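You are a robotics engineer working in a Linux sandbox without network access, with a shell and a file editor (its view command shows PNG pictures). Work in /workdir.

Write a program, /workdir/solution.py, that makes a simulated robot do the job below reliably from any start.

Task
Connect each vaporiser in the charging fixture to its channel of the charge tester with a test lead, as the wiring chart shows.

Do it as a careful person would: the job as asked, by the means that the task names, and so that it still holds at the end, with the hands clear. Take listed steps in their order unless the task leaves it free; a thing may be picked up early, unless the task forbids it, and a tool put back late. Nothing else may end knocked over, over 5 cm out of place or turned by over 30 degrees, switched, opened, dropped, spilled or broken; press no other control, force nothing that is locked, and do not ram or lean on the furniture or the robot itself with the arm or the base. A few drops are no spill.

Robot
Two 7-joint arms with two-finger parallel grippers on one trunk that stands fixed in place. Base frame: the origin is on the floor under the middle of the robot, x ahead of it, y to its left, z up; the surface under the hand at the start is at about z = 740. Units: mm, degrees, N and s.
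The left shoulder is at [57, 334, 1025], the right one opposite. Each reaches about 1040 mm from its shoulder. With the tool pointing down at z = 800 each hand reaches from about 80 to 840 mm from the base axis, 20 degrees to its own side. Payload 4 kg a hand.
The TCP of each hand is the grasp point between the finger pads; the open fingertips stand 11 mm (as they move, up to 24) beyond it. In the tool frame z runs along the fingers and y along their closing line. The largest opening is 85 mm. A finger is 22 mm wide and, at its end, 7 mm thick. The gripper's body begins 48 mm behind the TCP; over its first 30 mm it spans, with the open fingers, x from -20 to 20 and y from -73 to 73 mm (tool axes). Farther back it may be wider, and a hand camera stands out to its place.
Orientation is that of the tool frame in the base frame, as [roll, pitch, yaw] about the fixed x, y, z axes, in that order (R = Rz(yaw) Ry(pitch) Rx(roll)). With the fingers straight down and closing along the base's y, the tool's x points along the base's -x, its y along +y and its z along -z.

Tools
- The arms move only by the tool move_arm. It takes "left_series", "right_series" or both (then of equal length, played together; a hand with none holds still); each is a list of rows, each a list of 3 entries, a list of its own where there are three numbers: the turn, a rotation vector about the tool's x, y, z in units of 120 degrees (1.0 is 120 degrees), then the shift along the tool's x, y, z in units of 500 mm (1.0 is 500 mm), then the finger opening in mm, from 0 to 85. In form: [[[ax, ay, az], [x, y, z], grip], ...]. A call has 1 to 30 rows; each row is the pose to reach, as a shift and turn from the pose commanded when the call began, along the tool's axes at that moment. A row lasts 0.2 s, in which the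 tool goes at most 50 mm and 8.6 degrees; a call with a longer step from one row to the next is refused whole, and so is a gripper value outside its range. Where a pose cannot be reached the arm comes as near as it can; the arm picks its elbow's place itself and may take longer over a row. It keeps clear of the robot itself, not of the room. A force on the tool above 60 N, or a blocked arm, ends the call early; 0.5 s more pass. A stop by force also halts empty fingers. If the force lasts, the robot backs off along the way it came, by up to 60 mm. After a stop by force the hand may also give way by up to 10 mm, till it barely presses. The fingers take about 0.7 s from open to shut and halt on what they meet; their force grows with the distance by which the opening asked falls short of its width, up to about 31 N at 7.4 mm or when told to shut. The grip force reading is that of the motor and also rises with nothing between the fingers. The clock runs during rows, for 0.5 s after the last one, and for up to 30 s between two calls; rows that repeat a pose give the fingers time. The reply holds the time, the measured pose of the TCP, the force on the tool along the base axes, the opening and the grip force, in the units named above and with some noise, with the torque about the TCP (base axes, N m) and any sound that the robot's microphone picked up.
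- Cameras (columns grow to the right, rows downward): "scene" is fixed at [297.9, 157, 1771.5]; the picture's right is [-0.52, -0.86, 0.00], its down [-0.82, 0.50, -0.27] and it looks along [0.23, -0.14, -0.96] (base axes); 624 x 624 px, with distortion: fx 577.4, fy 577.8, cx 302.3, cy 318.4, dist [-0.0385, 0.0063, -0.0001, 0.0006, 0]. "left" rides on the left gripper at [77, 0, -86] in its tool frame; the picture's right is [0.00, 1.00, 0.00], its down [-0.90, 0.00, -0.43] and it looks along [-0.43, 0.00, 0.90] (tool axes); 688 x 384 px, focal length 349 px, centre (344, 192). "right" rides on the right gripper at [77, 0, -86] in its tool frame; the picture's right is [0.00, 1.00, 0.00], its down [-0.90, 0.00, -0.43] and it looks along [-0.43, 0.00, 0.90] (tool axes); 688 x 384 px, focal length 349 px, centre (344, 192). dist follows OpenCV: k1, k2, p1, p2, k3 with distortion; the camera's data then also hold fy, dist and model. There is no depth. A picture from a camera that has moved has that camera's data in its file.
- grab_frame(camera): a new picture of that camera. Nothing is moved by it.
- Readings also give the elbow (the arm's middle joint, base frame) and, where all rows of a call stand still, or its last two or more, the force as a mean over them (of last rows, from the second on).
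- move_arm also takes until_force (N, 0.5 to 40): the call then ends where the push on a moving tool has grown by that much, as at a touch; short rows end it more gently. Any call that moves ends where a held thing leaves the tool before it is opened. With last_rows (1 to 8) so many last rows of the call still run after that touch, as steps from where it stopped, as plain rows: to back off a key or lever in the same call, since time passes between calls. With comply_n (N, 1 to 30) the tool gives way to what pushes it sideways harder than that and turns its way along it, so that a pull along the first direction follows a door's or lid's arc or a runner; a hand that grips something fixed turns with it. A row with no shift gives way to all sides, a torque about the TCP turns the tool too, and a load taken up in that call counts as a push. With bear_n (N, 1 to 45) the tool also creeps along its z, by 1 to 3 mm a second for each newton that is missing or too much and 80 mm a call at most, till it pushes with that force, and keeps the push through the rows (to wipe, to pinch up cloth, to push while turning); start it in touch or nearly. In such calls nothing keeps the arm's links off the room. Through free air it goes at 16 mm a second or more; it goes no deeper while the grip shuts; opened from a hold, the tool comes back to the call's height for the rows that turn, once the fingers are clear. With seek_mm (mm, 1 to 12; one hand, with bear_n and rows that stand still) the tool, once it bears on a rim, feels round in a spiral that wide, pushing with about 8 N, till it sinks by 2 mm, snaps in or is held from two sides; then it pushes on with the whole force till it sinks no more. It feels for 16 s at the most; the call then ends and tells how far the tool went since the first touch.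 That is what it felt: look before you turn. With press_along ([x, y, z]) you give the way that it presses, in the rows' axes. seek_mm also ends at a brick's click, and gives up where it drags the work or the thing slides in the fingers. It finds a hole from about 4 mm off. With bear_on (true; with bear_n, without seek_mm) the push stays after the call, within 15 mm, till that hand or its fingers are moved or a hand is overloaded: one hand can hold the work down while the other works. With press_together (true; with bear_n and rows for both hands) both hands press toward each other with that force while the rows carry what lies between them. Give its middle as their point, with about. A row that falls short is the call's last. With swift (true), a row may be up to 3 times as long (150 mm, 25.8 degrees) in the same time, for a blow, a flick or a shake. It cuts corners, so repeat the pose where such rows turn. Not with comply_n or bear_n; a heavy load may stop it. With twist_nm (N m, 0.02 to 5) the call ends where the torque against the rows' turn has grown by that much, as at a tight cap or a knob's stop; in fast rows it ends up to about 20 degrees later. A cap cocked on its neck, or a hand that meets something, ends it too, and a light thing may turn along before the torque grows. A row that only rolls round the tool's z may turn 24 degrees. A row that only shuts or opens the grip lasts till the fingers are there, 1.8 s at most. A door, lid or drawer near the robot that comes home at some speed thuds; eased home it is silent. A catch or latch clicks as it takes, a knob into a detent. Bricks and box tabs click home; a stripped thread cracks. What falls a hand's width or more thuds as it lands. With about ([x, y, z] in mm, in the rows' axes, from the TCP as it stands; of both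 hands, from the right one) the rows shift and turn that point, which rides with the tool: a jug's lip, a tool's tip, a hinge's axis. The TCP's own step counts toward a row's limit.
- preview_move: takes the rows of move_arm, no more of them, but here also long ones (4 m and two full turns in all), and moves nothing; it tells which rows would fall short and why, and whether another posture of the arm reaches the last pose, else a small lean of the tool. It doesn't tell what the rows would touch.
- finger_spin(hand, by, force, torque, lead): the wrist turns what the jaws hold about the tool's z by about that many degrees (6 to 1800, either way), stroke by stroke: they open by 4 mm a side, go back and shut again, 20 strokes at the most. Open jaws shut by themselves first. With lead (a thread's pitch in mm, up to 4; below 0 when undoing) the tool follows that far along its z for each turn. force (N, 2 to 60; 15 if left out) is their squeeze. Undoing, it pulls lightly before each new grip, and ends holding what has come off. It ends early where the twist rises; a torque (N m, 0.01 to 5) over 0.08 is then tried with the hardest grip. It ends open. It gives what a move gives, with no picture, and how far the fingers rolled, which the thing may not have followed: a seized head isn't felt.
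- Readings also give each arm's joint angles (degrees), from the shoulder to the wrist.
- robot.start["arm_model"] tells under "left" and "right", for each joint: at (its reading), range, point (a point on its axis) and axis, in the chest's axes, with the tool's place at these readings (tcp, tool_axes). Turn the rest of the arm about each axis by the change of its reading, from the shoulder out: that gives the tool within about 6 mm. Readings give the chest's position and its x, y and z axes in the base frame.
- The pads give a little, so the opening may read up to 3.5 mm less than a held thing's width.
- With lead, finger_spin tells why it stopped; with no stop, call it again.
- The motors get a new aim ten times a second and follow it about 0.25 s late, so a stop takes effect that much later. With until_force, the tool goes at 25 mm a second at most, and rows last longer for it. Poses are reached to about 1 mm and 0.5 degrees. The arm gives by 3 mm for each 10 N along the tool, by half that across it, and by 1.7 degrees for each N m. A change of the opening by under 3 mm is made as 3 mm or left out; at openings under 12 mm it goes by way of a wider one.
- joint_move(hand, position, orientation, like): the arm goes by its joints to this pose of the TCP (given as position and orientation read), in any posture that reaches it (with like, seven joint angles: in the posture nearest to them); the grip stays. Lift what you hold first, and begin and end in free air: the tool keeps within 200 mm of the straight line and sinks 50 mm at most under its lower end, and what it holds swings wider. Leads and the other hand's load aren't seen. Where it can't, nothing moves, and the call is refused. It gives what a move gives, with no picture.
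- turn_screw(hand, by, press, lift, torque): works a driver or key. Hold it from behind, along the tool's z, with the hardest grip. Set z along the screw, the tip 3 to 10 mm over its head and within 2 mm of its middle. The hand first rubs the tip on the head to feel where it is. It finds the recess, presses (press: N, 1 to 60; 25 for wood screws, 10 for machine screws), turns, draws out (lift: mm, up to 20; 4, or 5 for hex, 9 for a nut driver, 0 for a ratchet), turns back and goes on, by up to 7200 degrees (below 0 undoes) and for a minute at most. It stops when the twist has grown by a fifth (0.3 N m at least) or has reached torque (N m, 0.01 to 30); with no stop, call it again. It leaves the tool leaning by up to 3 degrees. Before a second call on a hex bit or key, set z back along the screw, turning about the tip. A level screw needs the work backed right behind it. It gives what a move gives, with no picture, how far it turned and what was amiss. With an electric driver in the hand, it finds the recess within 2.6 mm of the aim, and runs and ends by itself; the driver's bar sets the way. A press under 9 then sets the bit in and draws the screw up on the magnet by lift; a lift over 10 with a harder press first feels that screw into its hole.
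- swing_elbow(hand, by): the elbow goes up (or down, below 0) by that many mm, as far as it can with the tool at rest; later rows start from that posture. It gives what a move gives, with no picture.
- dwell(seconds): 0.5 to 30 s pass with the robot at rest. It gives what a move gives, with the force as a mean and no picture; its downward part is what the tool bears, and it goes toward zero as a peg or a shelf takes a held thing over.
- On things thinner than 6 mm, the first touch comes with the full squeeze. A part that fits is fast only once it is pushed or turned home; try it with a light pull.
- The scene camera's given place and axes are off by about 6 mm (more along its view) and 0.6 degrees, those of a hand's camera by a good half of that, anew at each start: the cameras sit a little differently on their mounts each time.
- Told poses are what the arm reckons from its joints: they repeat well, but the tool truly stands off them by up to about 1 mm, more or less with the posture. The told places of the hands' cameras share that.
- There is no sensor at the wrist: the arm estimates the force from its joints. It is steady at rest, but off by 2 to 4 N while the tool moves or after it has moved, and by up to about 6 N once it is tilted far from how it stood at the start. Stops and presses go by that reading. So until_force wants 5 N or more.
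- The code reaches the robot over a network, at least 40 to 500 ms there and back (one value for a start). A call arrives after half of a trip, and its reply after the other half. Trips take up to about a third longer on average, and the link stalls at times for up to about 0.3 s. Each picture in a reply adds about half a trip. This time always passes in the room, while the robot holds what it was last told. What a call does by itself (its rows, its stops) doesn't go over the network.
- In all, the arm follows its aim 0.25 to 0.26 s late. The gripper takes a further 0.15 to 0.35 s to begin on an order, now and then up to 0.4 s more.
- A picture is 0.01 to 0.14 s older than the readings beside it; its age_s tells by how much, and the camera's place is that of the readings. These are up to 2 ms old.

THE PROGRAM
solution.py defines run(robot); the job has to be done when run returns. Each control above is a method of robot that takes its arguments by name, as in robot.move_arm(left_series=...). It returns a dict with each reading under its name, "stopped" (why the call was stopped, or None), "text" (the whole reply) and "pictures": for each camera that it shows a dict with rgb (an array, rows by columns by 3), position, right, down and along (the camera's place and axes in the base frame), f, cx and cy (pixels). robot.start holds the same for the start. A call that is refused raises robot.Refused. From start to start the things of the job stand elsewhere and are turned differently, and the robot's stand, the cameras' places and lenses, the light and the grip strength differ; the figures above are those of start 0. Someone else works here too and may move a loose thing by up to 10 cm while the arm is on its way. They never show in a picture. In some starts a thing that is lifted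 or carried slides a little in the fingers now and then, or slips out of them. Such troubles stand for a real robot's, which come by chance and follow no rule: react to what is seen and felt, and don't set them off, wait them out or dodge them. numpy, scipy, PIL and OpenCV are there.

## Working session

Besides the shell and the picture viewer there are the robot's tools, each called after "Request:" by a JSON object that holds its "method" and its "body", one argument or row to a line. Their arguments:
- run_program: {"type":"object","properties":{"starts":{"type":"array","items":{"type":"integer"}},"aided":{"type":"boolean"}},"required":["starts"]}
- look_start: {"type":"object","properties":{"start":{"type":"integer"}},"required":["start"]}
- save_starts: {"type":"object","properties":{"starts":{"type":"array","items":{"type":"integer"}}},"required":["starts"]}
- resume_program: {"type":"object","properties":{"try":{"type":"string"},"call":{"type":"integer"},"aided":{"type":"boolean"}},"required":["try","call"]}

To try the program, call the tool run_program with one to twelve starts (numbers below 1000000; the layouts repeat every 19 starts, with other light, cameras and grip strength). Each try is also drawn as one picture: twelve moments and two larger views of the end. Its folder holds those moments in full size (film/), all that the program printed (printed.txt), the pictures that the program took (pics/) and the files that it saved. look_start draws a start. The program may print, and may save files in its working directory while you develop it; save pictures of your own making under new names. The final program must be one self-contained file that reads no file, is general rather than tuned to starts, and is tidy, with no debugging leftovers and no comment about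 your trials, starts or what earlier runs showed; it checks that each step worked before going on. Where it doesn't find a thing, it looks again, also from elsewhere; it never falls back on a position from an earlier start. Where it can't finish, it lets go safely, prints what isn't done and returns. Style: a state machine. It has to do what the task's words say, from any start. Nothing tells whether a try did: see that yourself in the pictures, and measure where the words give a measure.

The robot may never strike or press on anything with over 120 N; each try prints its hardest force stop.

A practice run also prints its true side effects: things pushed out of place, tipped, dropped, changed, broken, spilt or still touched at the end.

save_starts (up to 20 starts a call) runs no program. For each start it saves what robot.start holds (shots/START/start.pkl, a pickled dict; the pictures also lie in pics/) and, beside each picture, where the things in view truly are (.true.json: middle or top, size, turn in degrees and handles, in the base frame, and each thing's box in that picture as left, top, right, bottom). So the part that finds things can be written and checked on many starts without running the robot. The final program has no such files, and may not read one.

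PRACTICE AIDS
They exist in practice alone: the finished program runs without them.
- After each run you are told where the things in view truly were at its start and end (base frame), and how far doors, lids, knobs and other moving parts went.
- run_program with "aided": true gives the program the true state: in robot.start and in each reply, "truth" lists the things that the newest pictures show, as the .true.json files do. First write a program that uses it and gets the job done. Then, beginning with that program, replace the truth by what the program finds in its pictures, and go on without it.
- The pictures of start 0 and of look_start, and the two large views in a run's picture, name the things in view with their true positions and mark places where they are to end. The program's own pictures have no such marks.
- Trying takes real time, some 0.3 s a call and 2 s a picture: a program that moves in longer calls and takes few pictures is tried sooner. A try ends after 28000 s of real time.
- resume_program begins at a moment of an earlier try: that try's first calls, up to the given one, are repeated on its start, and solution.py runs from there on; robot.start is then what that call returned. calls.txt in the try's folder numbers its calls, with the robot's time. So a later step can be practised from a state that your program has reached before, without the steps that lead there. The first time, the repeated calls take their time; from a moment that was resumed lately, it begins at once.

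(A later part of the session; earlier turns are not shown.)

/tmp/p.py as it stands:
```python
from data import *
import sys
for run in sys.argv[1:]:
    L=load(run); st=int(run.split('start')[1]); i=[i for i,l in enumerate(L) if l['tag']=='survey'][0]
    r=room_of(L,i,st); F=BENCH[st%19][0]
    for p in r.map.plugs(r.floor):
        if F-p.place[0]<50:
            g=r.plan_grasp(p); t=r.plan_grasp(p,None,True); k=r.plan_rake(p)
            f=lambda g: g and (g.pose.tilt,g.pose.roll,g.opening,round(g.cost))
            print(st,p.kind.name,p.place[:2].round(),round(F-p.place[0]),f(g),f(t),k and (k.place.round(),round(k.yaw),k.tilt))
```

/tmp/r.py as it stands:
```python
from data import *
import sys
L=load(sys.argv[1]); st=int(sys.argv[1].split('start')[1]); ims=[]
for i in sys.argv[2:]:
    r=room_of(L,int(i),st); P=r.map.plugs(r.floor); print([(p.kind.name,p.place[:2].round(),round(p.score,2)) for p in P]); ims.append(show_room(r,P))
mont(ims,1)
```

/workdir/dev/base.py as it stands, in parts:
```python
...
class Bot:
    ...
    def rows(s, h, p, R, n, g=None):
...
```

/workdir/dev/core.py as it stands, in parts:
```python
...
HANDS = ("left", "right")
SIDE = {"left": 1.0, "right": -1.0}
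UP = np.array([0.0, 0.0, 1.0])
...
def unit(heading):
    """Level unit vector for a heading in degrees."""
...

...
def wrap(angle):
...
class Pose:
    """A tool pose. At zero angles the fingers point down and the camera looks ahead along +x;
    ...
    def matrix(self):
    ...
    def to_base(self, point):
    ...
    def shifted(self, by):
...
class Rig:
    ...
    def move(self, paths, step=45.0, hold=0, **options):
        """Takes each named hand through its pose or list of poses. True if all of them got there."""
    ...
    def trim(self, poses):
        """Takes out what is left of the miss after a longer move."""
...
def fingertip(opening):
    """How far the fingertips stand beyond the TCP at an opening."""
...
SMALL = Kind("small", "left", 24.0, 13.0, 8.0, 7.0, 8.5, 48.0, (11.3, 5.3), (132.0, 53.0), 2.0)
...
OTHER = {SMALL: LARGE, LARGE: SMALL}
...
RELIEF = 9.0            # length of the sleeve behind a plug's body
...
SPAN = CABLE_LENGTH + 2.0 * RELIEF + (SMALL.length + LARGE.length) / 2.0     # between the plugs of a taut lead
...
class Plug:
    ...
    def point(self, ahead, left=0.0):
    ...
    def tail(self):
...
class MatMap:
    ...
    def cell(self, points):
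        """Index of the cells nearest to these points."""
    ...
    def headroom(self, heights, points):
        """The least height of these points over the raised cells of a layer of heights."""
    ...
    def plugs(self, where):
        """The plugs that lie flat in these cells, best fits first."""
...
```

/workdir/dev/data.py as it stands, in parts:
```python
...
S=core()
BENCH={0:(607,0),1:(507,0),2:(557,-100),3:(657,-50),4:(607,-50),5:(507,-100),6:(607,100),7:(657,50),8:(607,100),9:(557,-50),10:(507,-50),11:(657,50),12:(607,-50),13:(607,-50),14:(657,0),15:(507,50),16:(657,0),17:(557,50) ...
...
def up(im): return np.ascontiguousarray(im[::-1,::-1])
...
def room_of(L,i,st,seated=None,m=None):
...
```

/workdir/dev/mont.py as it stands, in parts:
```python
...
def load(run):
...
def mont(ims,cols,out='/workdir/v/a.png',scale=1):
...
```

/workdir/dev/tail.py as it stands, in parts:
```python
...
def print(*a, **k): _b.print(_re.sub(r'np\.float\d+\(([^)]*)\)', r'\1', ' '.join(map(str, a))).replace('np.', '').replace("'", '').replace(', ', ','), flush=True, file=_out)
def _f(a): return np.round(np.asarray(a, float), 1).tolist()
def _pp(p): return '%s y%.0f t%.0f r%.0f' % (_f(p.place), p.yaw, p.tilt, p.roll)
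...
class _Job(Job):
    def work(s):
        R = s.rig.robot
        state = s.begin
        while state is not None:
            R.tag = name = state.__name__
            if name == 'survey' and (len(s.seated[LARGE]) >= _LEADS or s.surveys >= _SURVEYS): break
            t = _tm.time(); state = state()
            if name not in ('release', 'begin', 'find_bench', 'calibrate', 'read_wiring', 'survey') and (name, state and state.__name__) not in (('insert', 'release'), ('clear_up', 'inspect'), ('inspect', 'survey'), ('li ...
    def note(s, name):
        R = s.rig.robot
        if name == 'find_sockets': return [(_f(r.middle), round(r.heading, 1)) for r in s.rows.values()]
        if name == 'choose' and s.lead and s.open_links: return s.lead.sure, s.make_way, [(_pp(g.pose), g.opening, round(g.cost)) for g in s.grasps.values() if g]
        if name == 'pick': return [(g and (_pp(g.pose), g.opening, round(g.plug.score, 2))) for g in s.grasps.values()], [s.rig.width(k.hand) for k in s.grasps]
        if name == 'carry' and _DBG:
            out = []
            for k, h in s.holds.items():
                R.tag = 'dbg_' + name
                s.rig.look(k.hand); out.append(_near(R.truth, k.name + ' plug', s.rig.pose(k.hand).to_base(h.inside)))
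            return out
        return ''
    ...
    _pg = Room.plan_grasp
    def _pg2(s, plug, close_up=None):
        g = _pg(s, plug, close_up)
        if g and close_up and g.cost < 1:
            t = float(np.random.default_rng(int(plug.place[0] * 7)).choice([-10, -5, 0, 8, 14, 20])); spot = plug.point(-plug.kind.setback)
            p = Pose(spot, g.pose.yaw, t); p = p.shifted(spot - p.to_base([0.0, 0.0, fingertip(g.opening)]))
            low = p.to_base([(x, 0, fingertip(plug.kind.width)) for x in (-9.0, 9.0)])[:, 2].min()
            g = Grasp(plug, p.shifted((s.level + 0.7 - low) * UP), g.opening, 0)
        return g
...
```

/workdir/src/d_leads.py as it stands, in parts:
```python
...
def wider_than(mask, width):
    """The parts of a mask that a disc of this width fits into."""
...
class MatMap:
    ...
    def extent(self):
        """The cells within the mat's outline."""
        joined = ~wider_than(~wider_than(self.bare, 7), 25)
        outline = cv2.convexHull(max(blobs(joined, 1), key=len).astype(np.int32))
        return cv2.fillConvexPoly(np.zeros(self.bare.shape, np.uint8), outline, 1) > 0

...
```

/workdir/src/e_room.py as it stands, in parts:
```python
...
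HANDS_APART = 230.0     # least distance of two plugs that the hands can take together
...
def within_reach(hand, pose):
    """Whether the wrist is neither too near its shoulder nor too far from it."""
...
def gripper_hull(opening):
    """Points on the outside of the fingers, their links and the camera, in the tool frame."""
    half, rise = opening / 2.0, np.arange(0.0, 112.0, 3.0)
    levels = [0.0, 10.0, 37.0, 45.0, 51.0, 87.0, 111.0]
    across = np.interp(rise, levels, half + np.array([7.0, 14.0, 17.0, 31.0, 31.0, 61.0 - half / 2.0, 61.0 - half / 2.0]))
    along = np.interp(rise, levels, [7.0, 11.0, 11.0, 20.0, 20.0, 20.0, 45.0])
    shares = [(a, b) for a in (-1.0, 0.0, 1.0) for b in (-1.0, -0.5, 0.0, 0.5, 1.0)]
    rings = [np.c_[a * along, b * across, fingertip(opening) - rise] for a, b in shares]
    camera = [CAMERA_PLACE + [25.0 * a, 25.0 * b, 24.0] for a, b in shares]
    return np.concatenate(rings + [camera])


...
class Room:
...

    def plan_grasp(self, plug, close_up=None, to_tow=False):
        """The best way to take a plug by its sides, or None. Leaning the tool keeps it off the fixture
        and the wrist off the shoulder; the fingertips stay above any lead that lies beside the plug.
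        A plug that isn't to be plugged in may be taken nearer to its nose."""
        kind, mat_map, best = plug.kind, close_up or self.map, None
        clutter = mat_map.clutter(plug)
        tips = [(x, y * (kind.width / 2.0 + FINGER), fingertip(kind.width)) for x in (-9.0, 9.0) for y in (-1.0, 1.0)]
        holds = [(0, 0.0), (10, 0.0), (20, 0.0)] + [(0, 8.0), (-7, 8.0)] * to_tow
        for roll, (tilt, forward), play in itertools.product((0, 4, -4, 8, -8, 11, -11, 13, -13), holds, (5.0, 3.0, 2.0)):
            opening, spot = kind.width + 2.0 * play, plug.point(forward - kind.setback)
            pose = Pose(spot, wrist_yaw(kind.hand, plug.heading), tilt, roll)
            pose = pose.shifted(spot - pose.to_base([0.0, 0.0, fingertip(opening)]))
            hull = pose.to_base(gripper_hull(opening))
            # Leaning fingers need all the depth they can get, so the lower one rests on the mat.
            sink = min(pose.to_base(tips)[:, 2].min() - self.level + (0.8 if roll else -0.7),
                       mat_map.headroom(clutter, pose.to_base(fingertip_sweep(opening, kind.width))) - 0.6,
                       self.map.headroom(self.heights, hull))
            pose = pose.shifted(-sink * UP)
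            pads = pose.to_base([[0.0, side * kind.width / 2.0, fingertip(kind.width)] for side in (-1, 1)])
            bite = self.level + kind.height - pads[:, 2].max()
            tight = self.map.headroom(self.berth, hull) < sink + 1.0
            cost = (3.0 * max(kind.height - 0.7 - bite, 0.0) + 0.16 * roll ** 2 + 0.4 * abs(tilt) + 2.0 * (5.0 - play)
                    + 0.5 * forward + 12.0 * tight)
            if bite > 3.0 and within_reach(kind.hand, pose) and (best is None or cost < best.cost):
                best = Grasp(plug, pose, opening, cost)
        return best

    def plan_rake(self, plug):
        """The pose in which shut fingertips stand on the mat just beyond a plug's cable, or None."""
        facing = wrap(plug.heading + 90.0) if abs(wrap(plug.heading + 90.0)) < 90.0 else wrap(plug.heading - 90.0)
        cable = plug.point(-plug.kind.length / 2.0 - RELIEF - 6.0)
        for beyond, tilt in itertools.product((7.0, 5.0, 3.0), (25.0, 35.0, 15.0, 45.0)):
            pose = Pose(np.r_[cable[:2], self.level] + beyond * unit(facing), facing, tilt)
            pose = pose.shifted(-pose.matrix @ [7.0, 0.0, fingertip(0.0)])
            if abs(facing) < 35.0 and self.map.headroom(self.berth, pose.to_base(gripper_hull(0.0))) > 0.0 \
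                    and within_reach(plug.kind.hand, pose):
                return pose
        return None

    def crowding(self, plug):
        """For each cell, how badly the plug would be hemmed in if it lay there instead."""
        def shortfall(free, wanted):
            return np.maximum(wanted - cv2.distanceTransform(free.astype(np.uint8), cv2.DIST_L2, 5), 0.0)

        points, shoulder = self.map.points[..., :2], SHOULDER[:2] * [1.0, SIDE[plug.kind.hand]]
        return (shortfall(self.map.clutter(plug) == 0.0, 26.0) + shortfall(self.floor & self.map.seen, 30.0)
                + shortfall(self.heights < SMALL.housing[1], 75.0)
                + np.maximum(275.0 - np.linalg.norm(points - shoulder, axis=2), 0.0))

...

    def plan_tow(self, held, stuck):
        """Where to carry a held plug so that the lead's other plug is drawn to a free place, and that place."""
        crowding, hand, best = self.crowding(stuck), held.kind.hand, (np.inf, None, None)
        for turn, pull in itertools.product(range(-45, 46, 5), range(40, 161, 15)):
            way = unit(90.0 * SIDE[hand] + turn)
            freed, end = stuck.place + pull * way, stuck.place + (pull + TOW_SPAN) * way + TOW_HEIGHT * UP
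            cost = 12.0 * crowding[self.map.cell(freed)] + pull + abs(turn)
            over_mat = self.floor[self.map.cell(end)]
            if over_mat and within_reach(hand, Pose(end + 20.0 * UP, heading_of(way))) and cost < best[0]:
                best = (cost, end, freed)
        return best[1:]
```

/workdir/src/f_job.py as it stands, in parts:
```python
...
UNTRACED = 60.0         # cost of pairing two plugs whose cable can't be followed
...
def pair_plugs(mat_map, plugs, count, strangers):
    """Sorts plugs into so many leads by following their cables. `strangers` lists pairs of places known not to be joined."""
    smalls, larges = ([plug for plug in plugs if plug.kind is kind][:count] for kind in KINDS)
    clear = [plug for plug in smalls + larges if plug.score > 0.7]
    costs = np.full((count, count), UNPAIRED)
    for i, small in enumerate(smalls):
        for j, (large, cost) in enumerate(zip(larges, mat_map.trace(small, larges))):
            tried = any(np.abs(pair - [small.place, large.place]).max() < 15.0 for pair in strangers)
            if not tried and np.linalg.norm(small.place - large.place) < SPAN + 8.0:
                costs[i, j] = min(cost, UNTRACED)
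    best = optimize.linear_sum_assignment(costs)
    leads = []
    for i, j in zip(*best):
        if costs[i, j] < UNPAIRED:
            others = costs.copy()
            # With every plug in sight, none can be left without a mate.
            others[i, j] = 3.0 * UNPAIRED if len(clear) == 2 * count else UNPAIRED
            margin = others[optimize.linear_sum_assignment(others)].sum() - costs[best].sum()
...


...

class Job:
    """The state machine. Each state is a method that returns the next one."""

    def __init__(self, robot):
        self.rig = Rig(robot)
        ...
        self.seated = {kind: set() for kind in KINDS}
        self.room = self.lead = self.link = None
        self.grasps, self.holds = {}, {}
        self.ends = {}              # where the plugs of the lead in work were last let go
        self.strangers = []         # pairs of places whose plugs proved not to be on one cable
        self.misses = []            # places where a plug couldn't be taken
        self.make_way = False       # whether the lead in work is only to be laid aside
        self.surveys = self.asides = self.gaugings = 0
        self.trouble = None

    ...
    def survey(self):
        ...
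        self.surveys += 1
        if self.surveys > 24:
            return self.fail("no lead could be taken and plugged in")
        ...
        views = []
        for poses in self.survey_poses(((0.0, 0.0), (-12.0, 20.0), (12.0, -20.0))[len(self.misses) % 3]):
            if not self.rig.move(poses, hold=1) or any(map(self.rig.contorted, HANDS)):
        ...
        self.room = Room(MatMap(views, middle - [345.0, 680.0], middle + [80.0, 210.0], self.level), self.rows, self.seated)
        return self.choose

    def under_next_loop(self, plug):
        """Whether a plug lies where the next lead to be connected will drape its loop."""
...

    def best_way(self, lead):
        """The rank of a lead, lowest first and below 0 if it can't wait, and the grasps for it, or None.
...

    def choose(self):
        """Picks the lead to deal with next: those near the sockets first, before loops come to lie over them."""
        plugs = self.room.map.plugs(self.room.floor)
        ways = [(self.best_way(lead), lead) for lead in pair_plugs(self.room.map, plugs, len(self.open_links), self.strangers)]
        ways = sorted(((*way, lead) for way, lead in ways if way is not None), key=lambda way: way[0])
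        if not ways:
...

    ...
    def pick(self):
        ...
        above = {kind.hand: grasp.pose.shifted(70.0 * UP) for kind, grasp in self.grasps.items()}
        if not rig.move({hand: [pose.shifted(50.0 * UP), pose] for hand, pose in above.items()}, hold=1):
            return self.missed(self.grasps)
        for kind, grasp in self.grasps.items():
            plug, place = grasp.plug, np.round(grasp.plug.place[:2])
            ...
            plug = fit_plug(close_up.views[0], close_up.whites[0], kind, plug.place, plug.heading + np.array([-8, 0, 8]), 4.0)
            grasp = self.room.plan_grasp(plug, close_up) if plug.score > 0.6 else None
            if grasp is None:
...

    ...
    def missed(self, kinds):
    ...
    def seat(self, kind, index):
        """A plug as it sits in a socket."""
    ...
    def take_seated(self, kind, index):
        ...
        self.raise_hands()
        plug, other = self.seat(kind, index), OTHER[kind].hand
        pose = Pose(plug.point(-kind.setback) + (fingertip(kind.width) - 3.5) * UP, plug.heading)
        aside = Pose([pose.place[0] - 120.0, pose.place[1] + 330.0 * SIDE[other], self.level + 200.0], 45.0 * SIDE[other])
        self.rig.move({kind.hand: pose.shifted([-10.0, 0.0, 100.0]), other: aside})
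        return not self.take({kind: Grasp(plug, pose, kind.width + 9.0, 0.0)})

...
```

View /workdir/v/a.png

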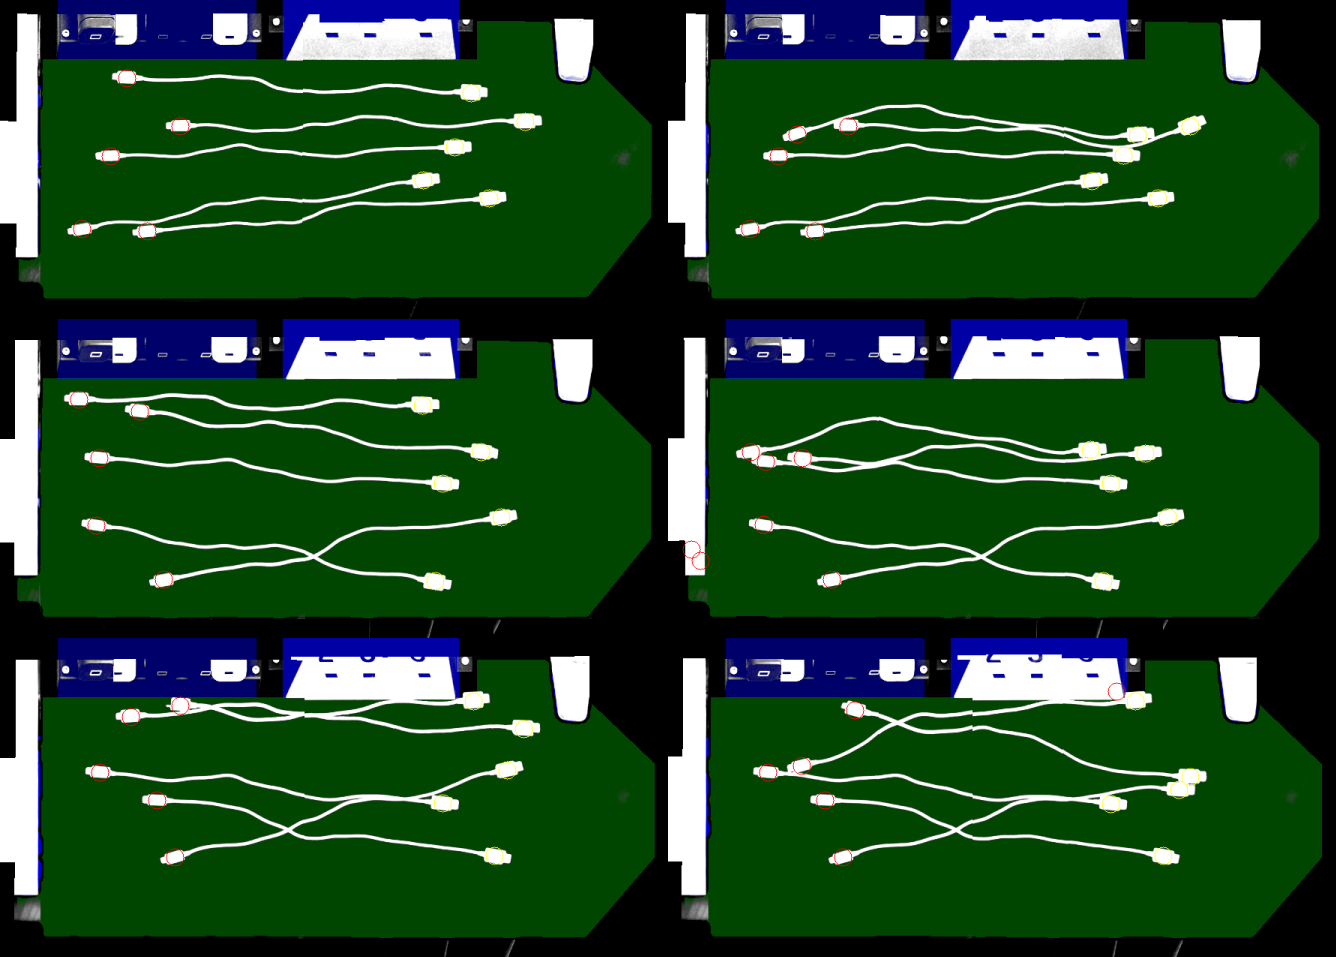

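```bash
cd /workdir && python3 - <<'E'
p='src/e_room.py'; s=open(p).read()
s=s.replace("along = np.interp(rise, levels, [7.0, 11.0, 11.0, 20.0, 20.0, 20.0, 45.0])","along = np.interp(rise, levels, [11.0, 11.0, 11.0, 20.0, 20.0, 20.0, 45.0])")
a=s.index("    def plan_rake(self, plug):"); b=s.index("    def crowding(self, plug):")
s=s[:a]+s[b:]
s=s.replace('''    def plan_tow(self, held, stuck):''','''    def plan_rake(self, plug):
        """The pose in which shut fingertips stand on the mat just beyond a plug or its cable, and how far
        to draw them back from there; None if they don't fit in."""
        kind, facing = plug.kind, float(np.clip(wrap(2.0 * plug.heading + 180.0) / 2.0, -20.0, 20.0))
        spots = [plug.point(-kind.length / 2.0 - RELIEF - 6.0), plug.place + (kind.width / 2.0 - 1.0) * unit(facing)]
        for spot, beyond, tilt in itertools.product(spots, (4.5, 2.5), (25.0, 35.0, 45.0, 15.0)):
            pose = Pose(np.r_[spot[:2], self.level] + beyond * unit(facing), facing, tilt)
            pose = pose.shifted(-pose.matrix @ [11.0, 0.0, fingertip(0.0)])
            if self.map.headroom(self.heights, pose.to_base(gripper_hull(0.0))) > 0.0 and within_reach(kind.hand, pose):
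                pulls = np.arange(20.0, 81.0, 5.0)
                costs = self.crowding(plug)[self.map.cell(plug.place - np.multiply.outer(pulls, unit(facing)))] + 0.1 * pulls
                return pose, pulls[costs.argmin()]
        return None

    def plan_tow(self, held, stuck):''')
open(p,'w').write(s)

p='src/f_job.py'; s=open(p).read()
s=s.replace('''            if not tried and np.linalg.norm(small.place - large.place) < SPAN + 8.0:
''','''            likely = cost < UNTRACED or (small in clear and large in clear)
            if likely and not tried and np.linalg.norm(small.place - large.place) < SPAN + 8.0:
''')
s=s.replace('''        self.misses = []            # places where a plug couldn't be taken
''','''        self.misses = []            # places where a plug couldn't be taken
        self.raked = []             # places from which a plug was to be raked out
''')
s=s.replace("        self.room = self.lead = self.link = None\n","        self.room = self.lead = self.link = self.stroke = None\n")
s=s.replace("if self.surveys > 24:","if self.surveys > 30:")
s=s.replace('''        return self.choose

    def under_next_loop''','''        return self.make_room

    def make_room(self):
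        """Looks for a plug that lies too near the fixture or the tester to be taken well."""
        self.plugs = self.room.map.plugs(self.room.floor)
        for plug in sorted(self.plugs, key=lambda plug: plug.place[0]):
            if plug.score > 0.7 and self.rows[SMALL].middle[0] - plug.place[0] < 60.0 and count_near(self.raked, plug) < 2:
                grasp = self.room.plan_grasp(plug)
                stroke = self.room.plan_rake(plug) if grasp is None or grasp.cost > 18.0 else None
                if stroke is not None:
                    self.stroke = (plug, *stroke)
                    return self.rake
        return self.choose

    def reach_in(self, hand, path):
        """Takes one hand along a path, with the other out of its way."""
        other, (x, y, _) = HANDS[1 - HANDS.index(hand)], path[-1].place
        aside = Pose([max(x - 120.0, 380.0), y + 330.0 * SIDE[other], self.level + 200.0], 45.0 * SIDE[other])
        return self.rig.move({hand: path, other: aside}, hold=1)

    def rake(self):
        """Draws a plug into the open with shut fingertips behind it."""
        rig, (plug, pose, pull) = self.rig, self.stroke
        hand, over, back = plug.kind.hand, pose.shifted(12.0 * UP), -pose.matrix[:, 2]
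        self.raked.append(plug.place)
        rig.opening[hand] = 0.0
        self.reach_in(hand, [over.shifted(40.0 * back + 80.0 * UP), over.shifted(40.0 * back)])
        if rig.move({hand: over}, step=5.0, until_force=8.0):
            rig.trim({hand: over})
            rig.move({hand: pose.shifted(-1.0 * UP)}, step=4.0)
            rig.move({hand: pose.shifted(-(pull + 4.0) * unit(pose.yaw) - UP)}, step=5.0, until_force=15.0)
        rig.move({hand: rig.pose(hand).shifted(10.0 * back + 30.0 * UP)})
        return self.inspect

    def under_next_loop''')
s=s.replace("        self.grasps, self.holds = {}, {}\n","        self.plugs, self.grasps, self.holds = [], {}, {}\n")
a=s.index("    def best_way(self, lead):"); b=s.index("    def choose(self):")
s=s[:a]+'''    def rated_grasps(self, lead, to_tow):
        """The grasps that there are for the plugs of a lead, and their costs, which grow with each miss."""
        grasps = {kind: self.room.plan_grasp(plug, to_tow) for kind, plug in lead.plugs.items()}
        return grasps, {kind: grasp.cost + 35.0 * count_near(self.misses, grasp.plug) for kind, grasp in grasps.items() if grasp}

    def best_way(self, lead):
        """The rank of a lead, lowest first and below 0 if it can't wait, and the grasps for it, or None.
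        With a single grasp the lead is to be towed."""
        places = [plug.place for plug in lead.plugs.values()]
        gap = self.rows[SMALL].middle[0] - max(place[0] for place in places) if len(places) == 2 else 30.0
        hemmed_in, (grasps, costs) = gap < 50.0, self.rated_grasps(lead, False)
        if len(costs) == 2 and places[0][1] - places[1][1] > HANDS_APART and max(costs.values()) < (45.0 if hemmed_in else 100.0):
            return gap + sum(costs.values()) - 400.0 * any(map(self.under_next_loop, lead.plugs.values())), grasps
        grasps, costs = self.rated_grasps(lead, True)
        if not costs:
            return None
        easier = min(costs, key=costs.get)
        return gap + costs[easier] + (-150.0 if hemmed_in else 100.0), {easier: grasps[easier]}

'''+s[b:]
s=s.replace('''        plugs = self.room.map.plugs(self.room.floor)
        ways = [(self.best_way(lead), lead) for lead in pair_plugs(self.room.map, plugs, len(self.open_links), self.strangers)]
''','''        ways = [(self.best_way(lead), lead) for lead in pair_plugs(self.room.map, self.plugs, len(self.open_links), self.strangers)]
''')
s=s.replace("grasp = self.room.plan_grasp(plug, close_up) if plug.score > 0.6 else None","grasp = self.room.plan_grasp(plug, len(self.grasps) == 1, close_up) if plug.score > 0.6 else None")
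s=s.replace('''        if not rig.move({hand: [pose.shifted(50.0 * UP), pose] for hand, pose in above.items()}, hold=1):
            return self.missed(self.grasps)
''','''        if not self.reach_in({hand: [pose.shifted(50.0 * UP), pose] for hand, pose in above.items()}):
            return self.missed(self.grasps)
''')
s=s.replace('''    def reach_in(self, hand, path):
        """Takes one hand along a path, with the other out of its way."""
        other, (x, y, _) = HANDS[1 - HANDS.index(hand)], path[-1].place
        aside = Pose([max(x - 120.0, 380.0), y + 330.0 * SIDE[other], self.level + 200.0], 45.0 * SIDE[other])
        return self.rig.move({hand: path, other: aside}, hold=1)
''','''    def reach_in(self, paths):
        """Takes hands along their paths; a hand without one goes out of the way."""
        x, y, _ = next(iter(paths.values()))[-1].place
        aside = {hand: Pose([max(x - 120.0, 380.0), y + 330.0 * SIDE[hand], self.level + 200.0], 45.0 * SIDE[hand]) for hand in HANDS}
        return self.rig.move({**aside, **paths}, hold=1)
''')
s=s.replace("self.reach_in(hand, [over.shifted(40.0 * back + 80.0 * UP), over.shifted(40.0 * back)])","self.reach_in({hand: [over.shifted(40.0 * back + 80.0 * UP), over.shifted(40.0 * back)]})")
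s=s.replace('''        plug, other = self.seat(kind, index), OTHER[kind].hand
        pose = Pose(plug.point(-kind.setback) + (fingertip(kind.width) - 3.5) * UP, plug.heading)
        aside = Pose([pose.place[0] - 120.0, pose.place[1] + 330.0 * SIDE[other], self.level + 200.0], 45.0 * SIDE[other])
        self.rig.move({kind.hand: pose.shifted([-10.0, 0.0, 100.0]), other: aside})
''','''        plug = self.seat(kind, index)
        pose = Pose(plug.point(-kind.setback) + (fingertip(kind.width) - 3.5) * UP, plug.heading)
        self.reach_in({kind.hand: [pose.shifted([-10.0, 0.0, 100.0])]})
''')
s=s.replace('''class Job:
''','''def count_near(places, plug):
    return sum(np.linalg.norm(plug.place - place) < 15.0 for place in places)


class Job:
''')
open(p,'w').write(s)
p='src/e_room.py'; s=open(p).read()
s=s.replace("def plan_grasp(self, plug, close_up=None, to_tow=False):","def plan_grasp(self, plug, to_tow=False, close_up=None):")
open(p,'w').write(s)
p='dev/tail.py'; s=open(p).read()
s=s.replace("('gauge', 'insert'))","('gauge', 'insert'), ('make_room', 'choose'), ('rake', 'inspect'), ('carry', 'insert'))")
s=s.replace("        if name == 'pick':","        if name == 'make_room': return _f(s.stroke[0].place), _pp(s.stroke[1]), s.stroke[2]\n        if name == 'pick':")
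s=s.replace("def _pg2(s, plug, close_up=None):\n        g = _pg(s, plug, close_up)","def _pg2(s, plug, to_tow=False, close_up=None):\n        g = _pg(s, plug, to_tow, close_up)")
s=s.replace("if name == 'choose' and s.lead and s.open_links:","if name == 'choose' and s.lead and s.open_links and s.grasps:")
open(p,'w').write(s)
E
sed -i 's/r.plan_grasp(p,None,True)/r.plan_grasp(p,True)/; s/k and (k.place.round(),round(k.yaw),k.tilt)/k and (k[0].place.round(),round(k[0].yaw),k[0].tilt,k[1])/' /tmp/p.py; ./py /tmp/p.py runs/017_* | sed 's/np.float64//;s/array//'; ./py /tmp/r.py runs/017_start18 8 >/dev/null
```

```text
11 large [ 641. -204.] 16 (0, 0, 27.0, 0) (0, 0, 27.0, 0) (([ 638., -176.,  766.]), 6, 35.0, (45.0))
12 small [583. 181.] 24 (0, -13, 23.0, 52) (0, -13, 23.0, 52) (([586., 153., 766.]), -3, 25.0, (55.0))
12 large [ 563. -279.] 44 (0, 11, 23.0, 33) (-7, 0, 27.0, 10) (([ 568., -251.,  766.]), -2, 25.0, (20.0))
14 small [629. 295.] 28 (0, -13, 19.0, 40) (0, -13, 19.0, 40) (([633., 268., 766.]), -1, 25.0, (30.0))
14 small [614. 214.] 43 (0, -4, 19.0, 15) (0, -4, 19.0, 15) (([614., 186., 766.]), -8, 25.0, (35.0))
14 large [ 621. -165.] 36 None None (([ 625., -137.,  766.]), 0, 25.0, (30.0))
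18 small [629. 259.] 28 None None (([633., 231., 766.]), -2, 25.0, (20.0))
3 large [ 636. -334.] 21 (0, 0, 27.0, 0) (0, 0, 27.0, 0) (([ 639., -305.,  766.]), 3, 25.0, (30.0))
3 small [617. 126.] 40 (0, -4, 17.0, 9) (0, -4, 17.0, 9) (([623.,  99., 766.]), 2, 25.0, (35.0))
4 small [572. 204.] 35 (0, -11, 23.0, 26) (0, -11, 23.0, 26) (([577., 177., 766.]), 1, 25.0, (40.0))
4 large [ 570. -252.] 37 (0, 13, 21.0, 57) (0, 13, 21.0, 57) (([ 575., -224.,  766.]), 0, 25.0, (40.0))
4 large [ 592. -327.] 15 (0, 0, 27.0, 0) (0, 0, 27.0, 0) (([ 595., -299.,  766.]), 4, 25.0, (45.0))
4 small [584. 129.] 23 None None (([581., 101., 765.]), 8, 45.0, (55.0))
6 small [563. 375.] 44 (0, -4, 23.0, 3) (0, -4, 23.0, 3) (([568., 348., 766.]), 1, 25.0, (30.0))
6 large [575. -85.] 32 None None (([576., -56., 766.]), 6, 25.0, (50.0))
6 large [ 567. -155.] 40 (0, 0, 27.0, 0) (0, 0, 27.0, 0) (([ 566., -126.,  766.]), 12, 25.0, (20.0))
7 large [ 616. -249.] 41 (10, 0, 27.0, 9) (10, 0, 27.0, 9) (([ 622., -221.,  766.]), -2, 25.0, (80.0))
7 large [ 653. -182.] 4 None (-7, 0, 27.0, 10) (([ 655., -182.,  765.]), 4, 45.0, (70.0))
7 small [632. 275.] 25 (0, -13, 23.0, 52) (0, -13, 23.0, 52) (([633., 249., 766.]), 4, 35.0, (50.0))
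7 small [647. 209.] 10 None None None
```

View /workdir/v/a.png

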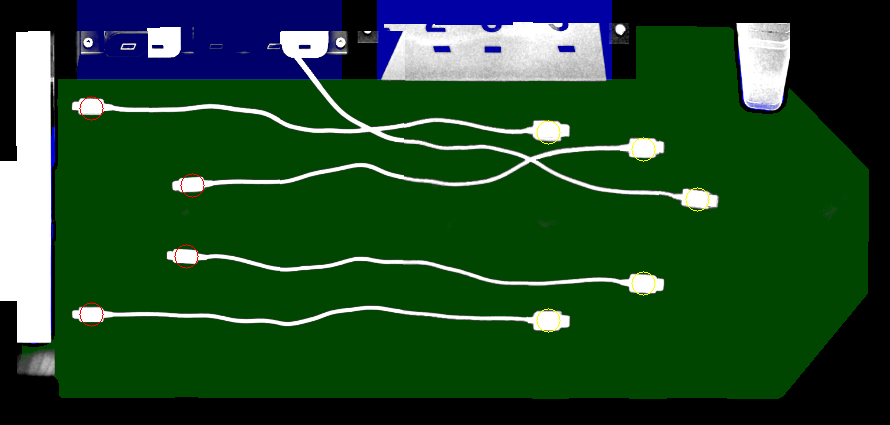

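```bash
cd /workdir && grep -n "pick ->" runs/017_start3/log.txt | head -2 | cut -c1-200; cat >> dev/data.py <<'E'
def show_room(room,plugs=()):
    mm=room.map; w=mm.white*160
    im=np.dstack([w,np.maximum(w,room.floor*70),w]).astype(np.uint8)
    im[...,2]=np.where(room.heights>0,120+room.heights,im[...,2]); im[...,0]=np.where(room.heights>100,255,im[...,0]); im[~mm.seen]//=2
    for p in plugs:
        c=(p.place[:2]-mm.low); cv2.circle(im,(int(c[1]),int(c[0])),12,(255,0,0) if p.kind is S.SMALL else (255,255,0),1)
    return up(im)
E
cat > /tmp/r3.py <<'E'
from data import *
import sys
ims=[]
for a in sys.argv[1:]:
    run,k=a.split(':'); run='runs/'+run; L=load(run); st=int(run.split('start')[1]); i=[i for i,l in enumerate(L) if l['tag']=='survey'][6*int(k)]
    r=room_of(L,i,st); P=r.map.plugs(r.floor); im=show_room(r,P)
    for t in {tuple(t['centre']):t for l in L for t in l['truth'] or [] if 'vapor' in t['name'] and t['centre'][1]<BENCH[st%19][1]-250}.values():
        c=np.array(t['centre'][:2])-r.map.low; cv2.circle(im,(int(im.shape[1]-c[1]),int(im.shape[0]-c[0])),5,(0,255,255),-1)
        if len(ims)==0: print(t)
    ims.append(im)
mont(ims,2,scale=0.75)
E
./py /tmp/r3.py 017_start3:0 017_start18:0 017_start7:3 017_start4:0 017_start6:0 014_start1:0 | cut -c1-200 | head -4
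```

```text
4:[39] 45s pick -> lift ([([613.9,123.2,765.2] y92 t0 r-8,19.0,0.91),([636.6,-329.7,765.0] y-87 t0 r0,27.0,0.98)],[13.7,16.7])
8:[82] 95s pick -> lift ([([536.0,110.9,765.1] y94 t0 r0,23.0,0.87),([567.2,-340.5,765.0] y-86 t0 r0,27.0,0.94)],[12.9,16.7])
{'name': 'pink vaporiser', 'centre': [642.0, -415.0, 795.0], 'size': [38.0, 24.0, 109.0], 'yaw': -96.0, 'tilt': 0, 'foot_top_z': [740.0, 849.0]}
{'name': 'teal vaporiser', 'centre': [702.0, -415.0, 795.0], 'size': [38.0, 24.0, 109.0], 'yaw': -93.0, 'tilt': 0, 'foot_top_z': [740.0, 849.0]}
```

View /workdir/v/a.png

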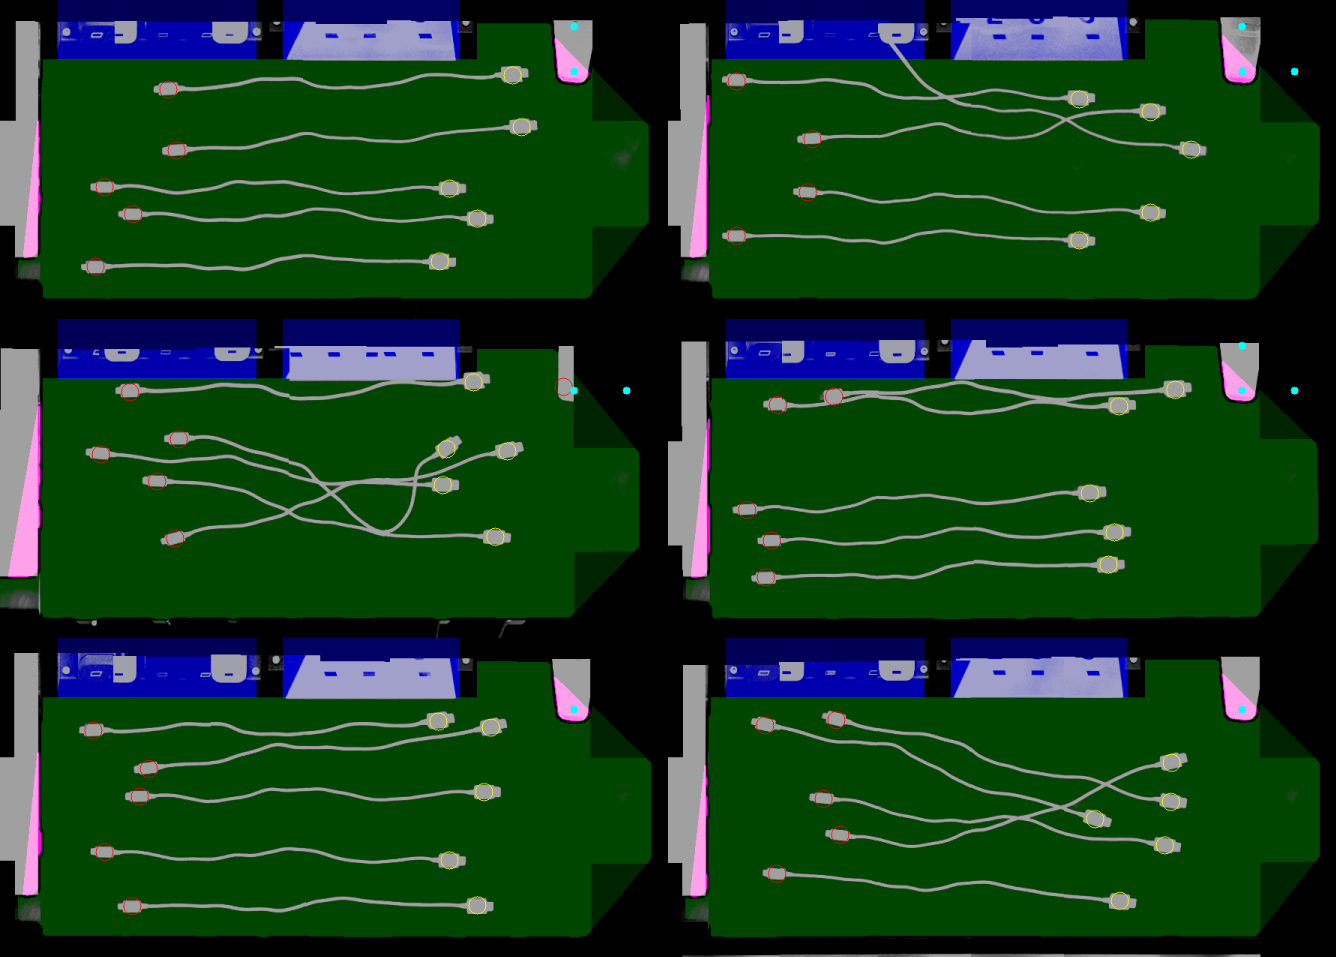

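```bash
cd /workdir && python3 - <<'E'
p='src/d_leads.py'; s=open(p).read()
s=s.replace('''        joined = ~wider_than(~wider_than(self.bare, 7), 25)
''','''        joined = ~wider_than(~wider_than(self.bare, 7), 25)
        joined &= joined.sum(axis=0) > 0.45 * self.seen.sum(axis=0)
''')
open(p,'w').write(s)
p='src/e_room.py'; s=open(p).read()
s=s.replace("(25.0, 35.0, 45.0, 15.0)","(25.0, 35.0, 15.0)")
open(p,'w').write(s)
p='src/f_job.py'; s=open(p).read()
s=s.replace("((0.0, 0.0), (-12.0, 20.0), (12.0, -20.0))","((0.0, 0.0), (-12.0, -25.0), (12.0, -12.0))")
open(p,'w').write(s)
E
./py /tmp/p.py runs/017_start{18,7,4} | sed 's/np.float64//;s/array//'; ./py /tmp/r3.py 017_start3:0 017_start18:0 017_start7:3 017_start4:0 >/dev/null; ./build 0 9 16
```

```text
18 small [629. 259.] 28 (0, -13, 19.0, 40) (0, -13, 19.0, 40) (([633., 231., 766.]), -2, 25.0, (50.0))
7 large [ 616. -249.] 41 (10, 0, 27.0, 9) (10, 0, 27.0, 9) (([ 622., -221.,  766.]), -2, 25.0, (80.0))
7 large [ 653. -182.] 4 None (-7, 0, 27.0, 10) None
7 small [632. 275.] 25 (0, -13, 23.0, 52) (0, -13, 23.0, 52) (([633., 249., 766.]), 4, 35.0, (50.0))
7 small [647. 209.] 10 None None None
4 small [572. 204.] 35 (0, -11, 23.0, 26) (0, -11, 23.0, 26) (([577., 177., 766.]), 1, 25.0, (40.0))
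4 large [ 570. -252.] 37 (0, 13, 21.0, 57) (0, 13, 21.0, 57) (([ 575., -224.,  766.]), 0, 25.0, (40.0))
4 large [ 592. -327.] 15 (0, 0, 27.0, 0) (0, 0, 27.0, 0) (([ 595., -299.,  766.]), 4, 25.0, (45.0))
4 small [584. 129.] 23 None None None
```

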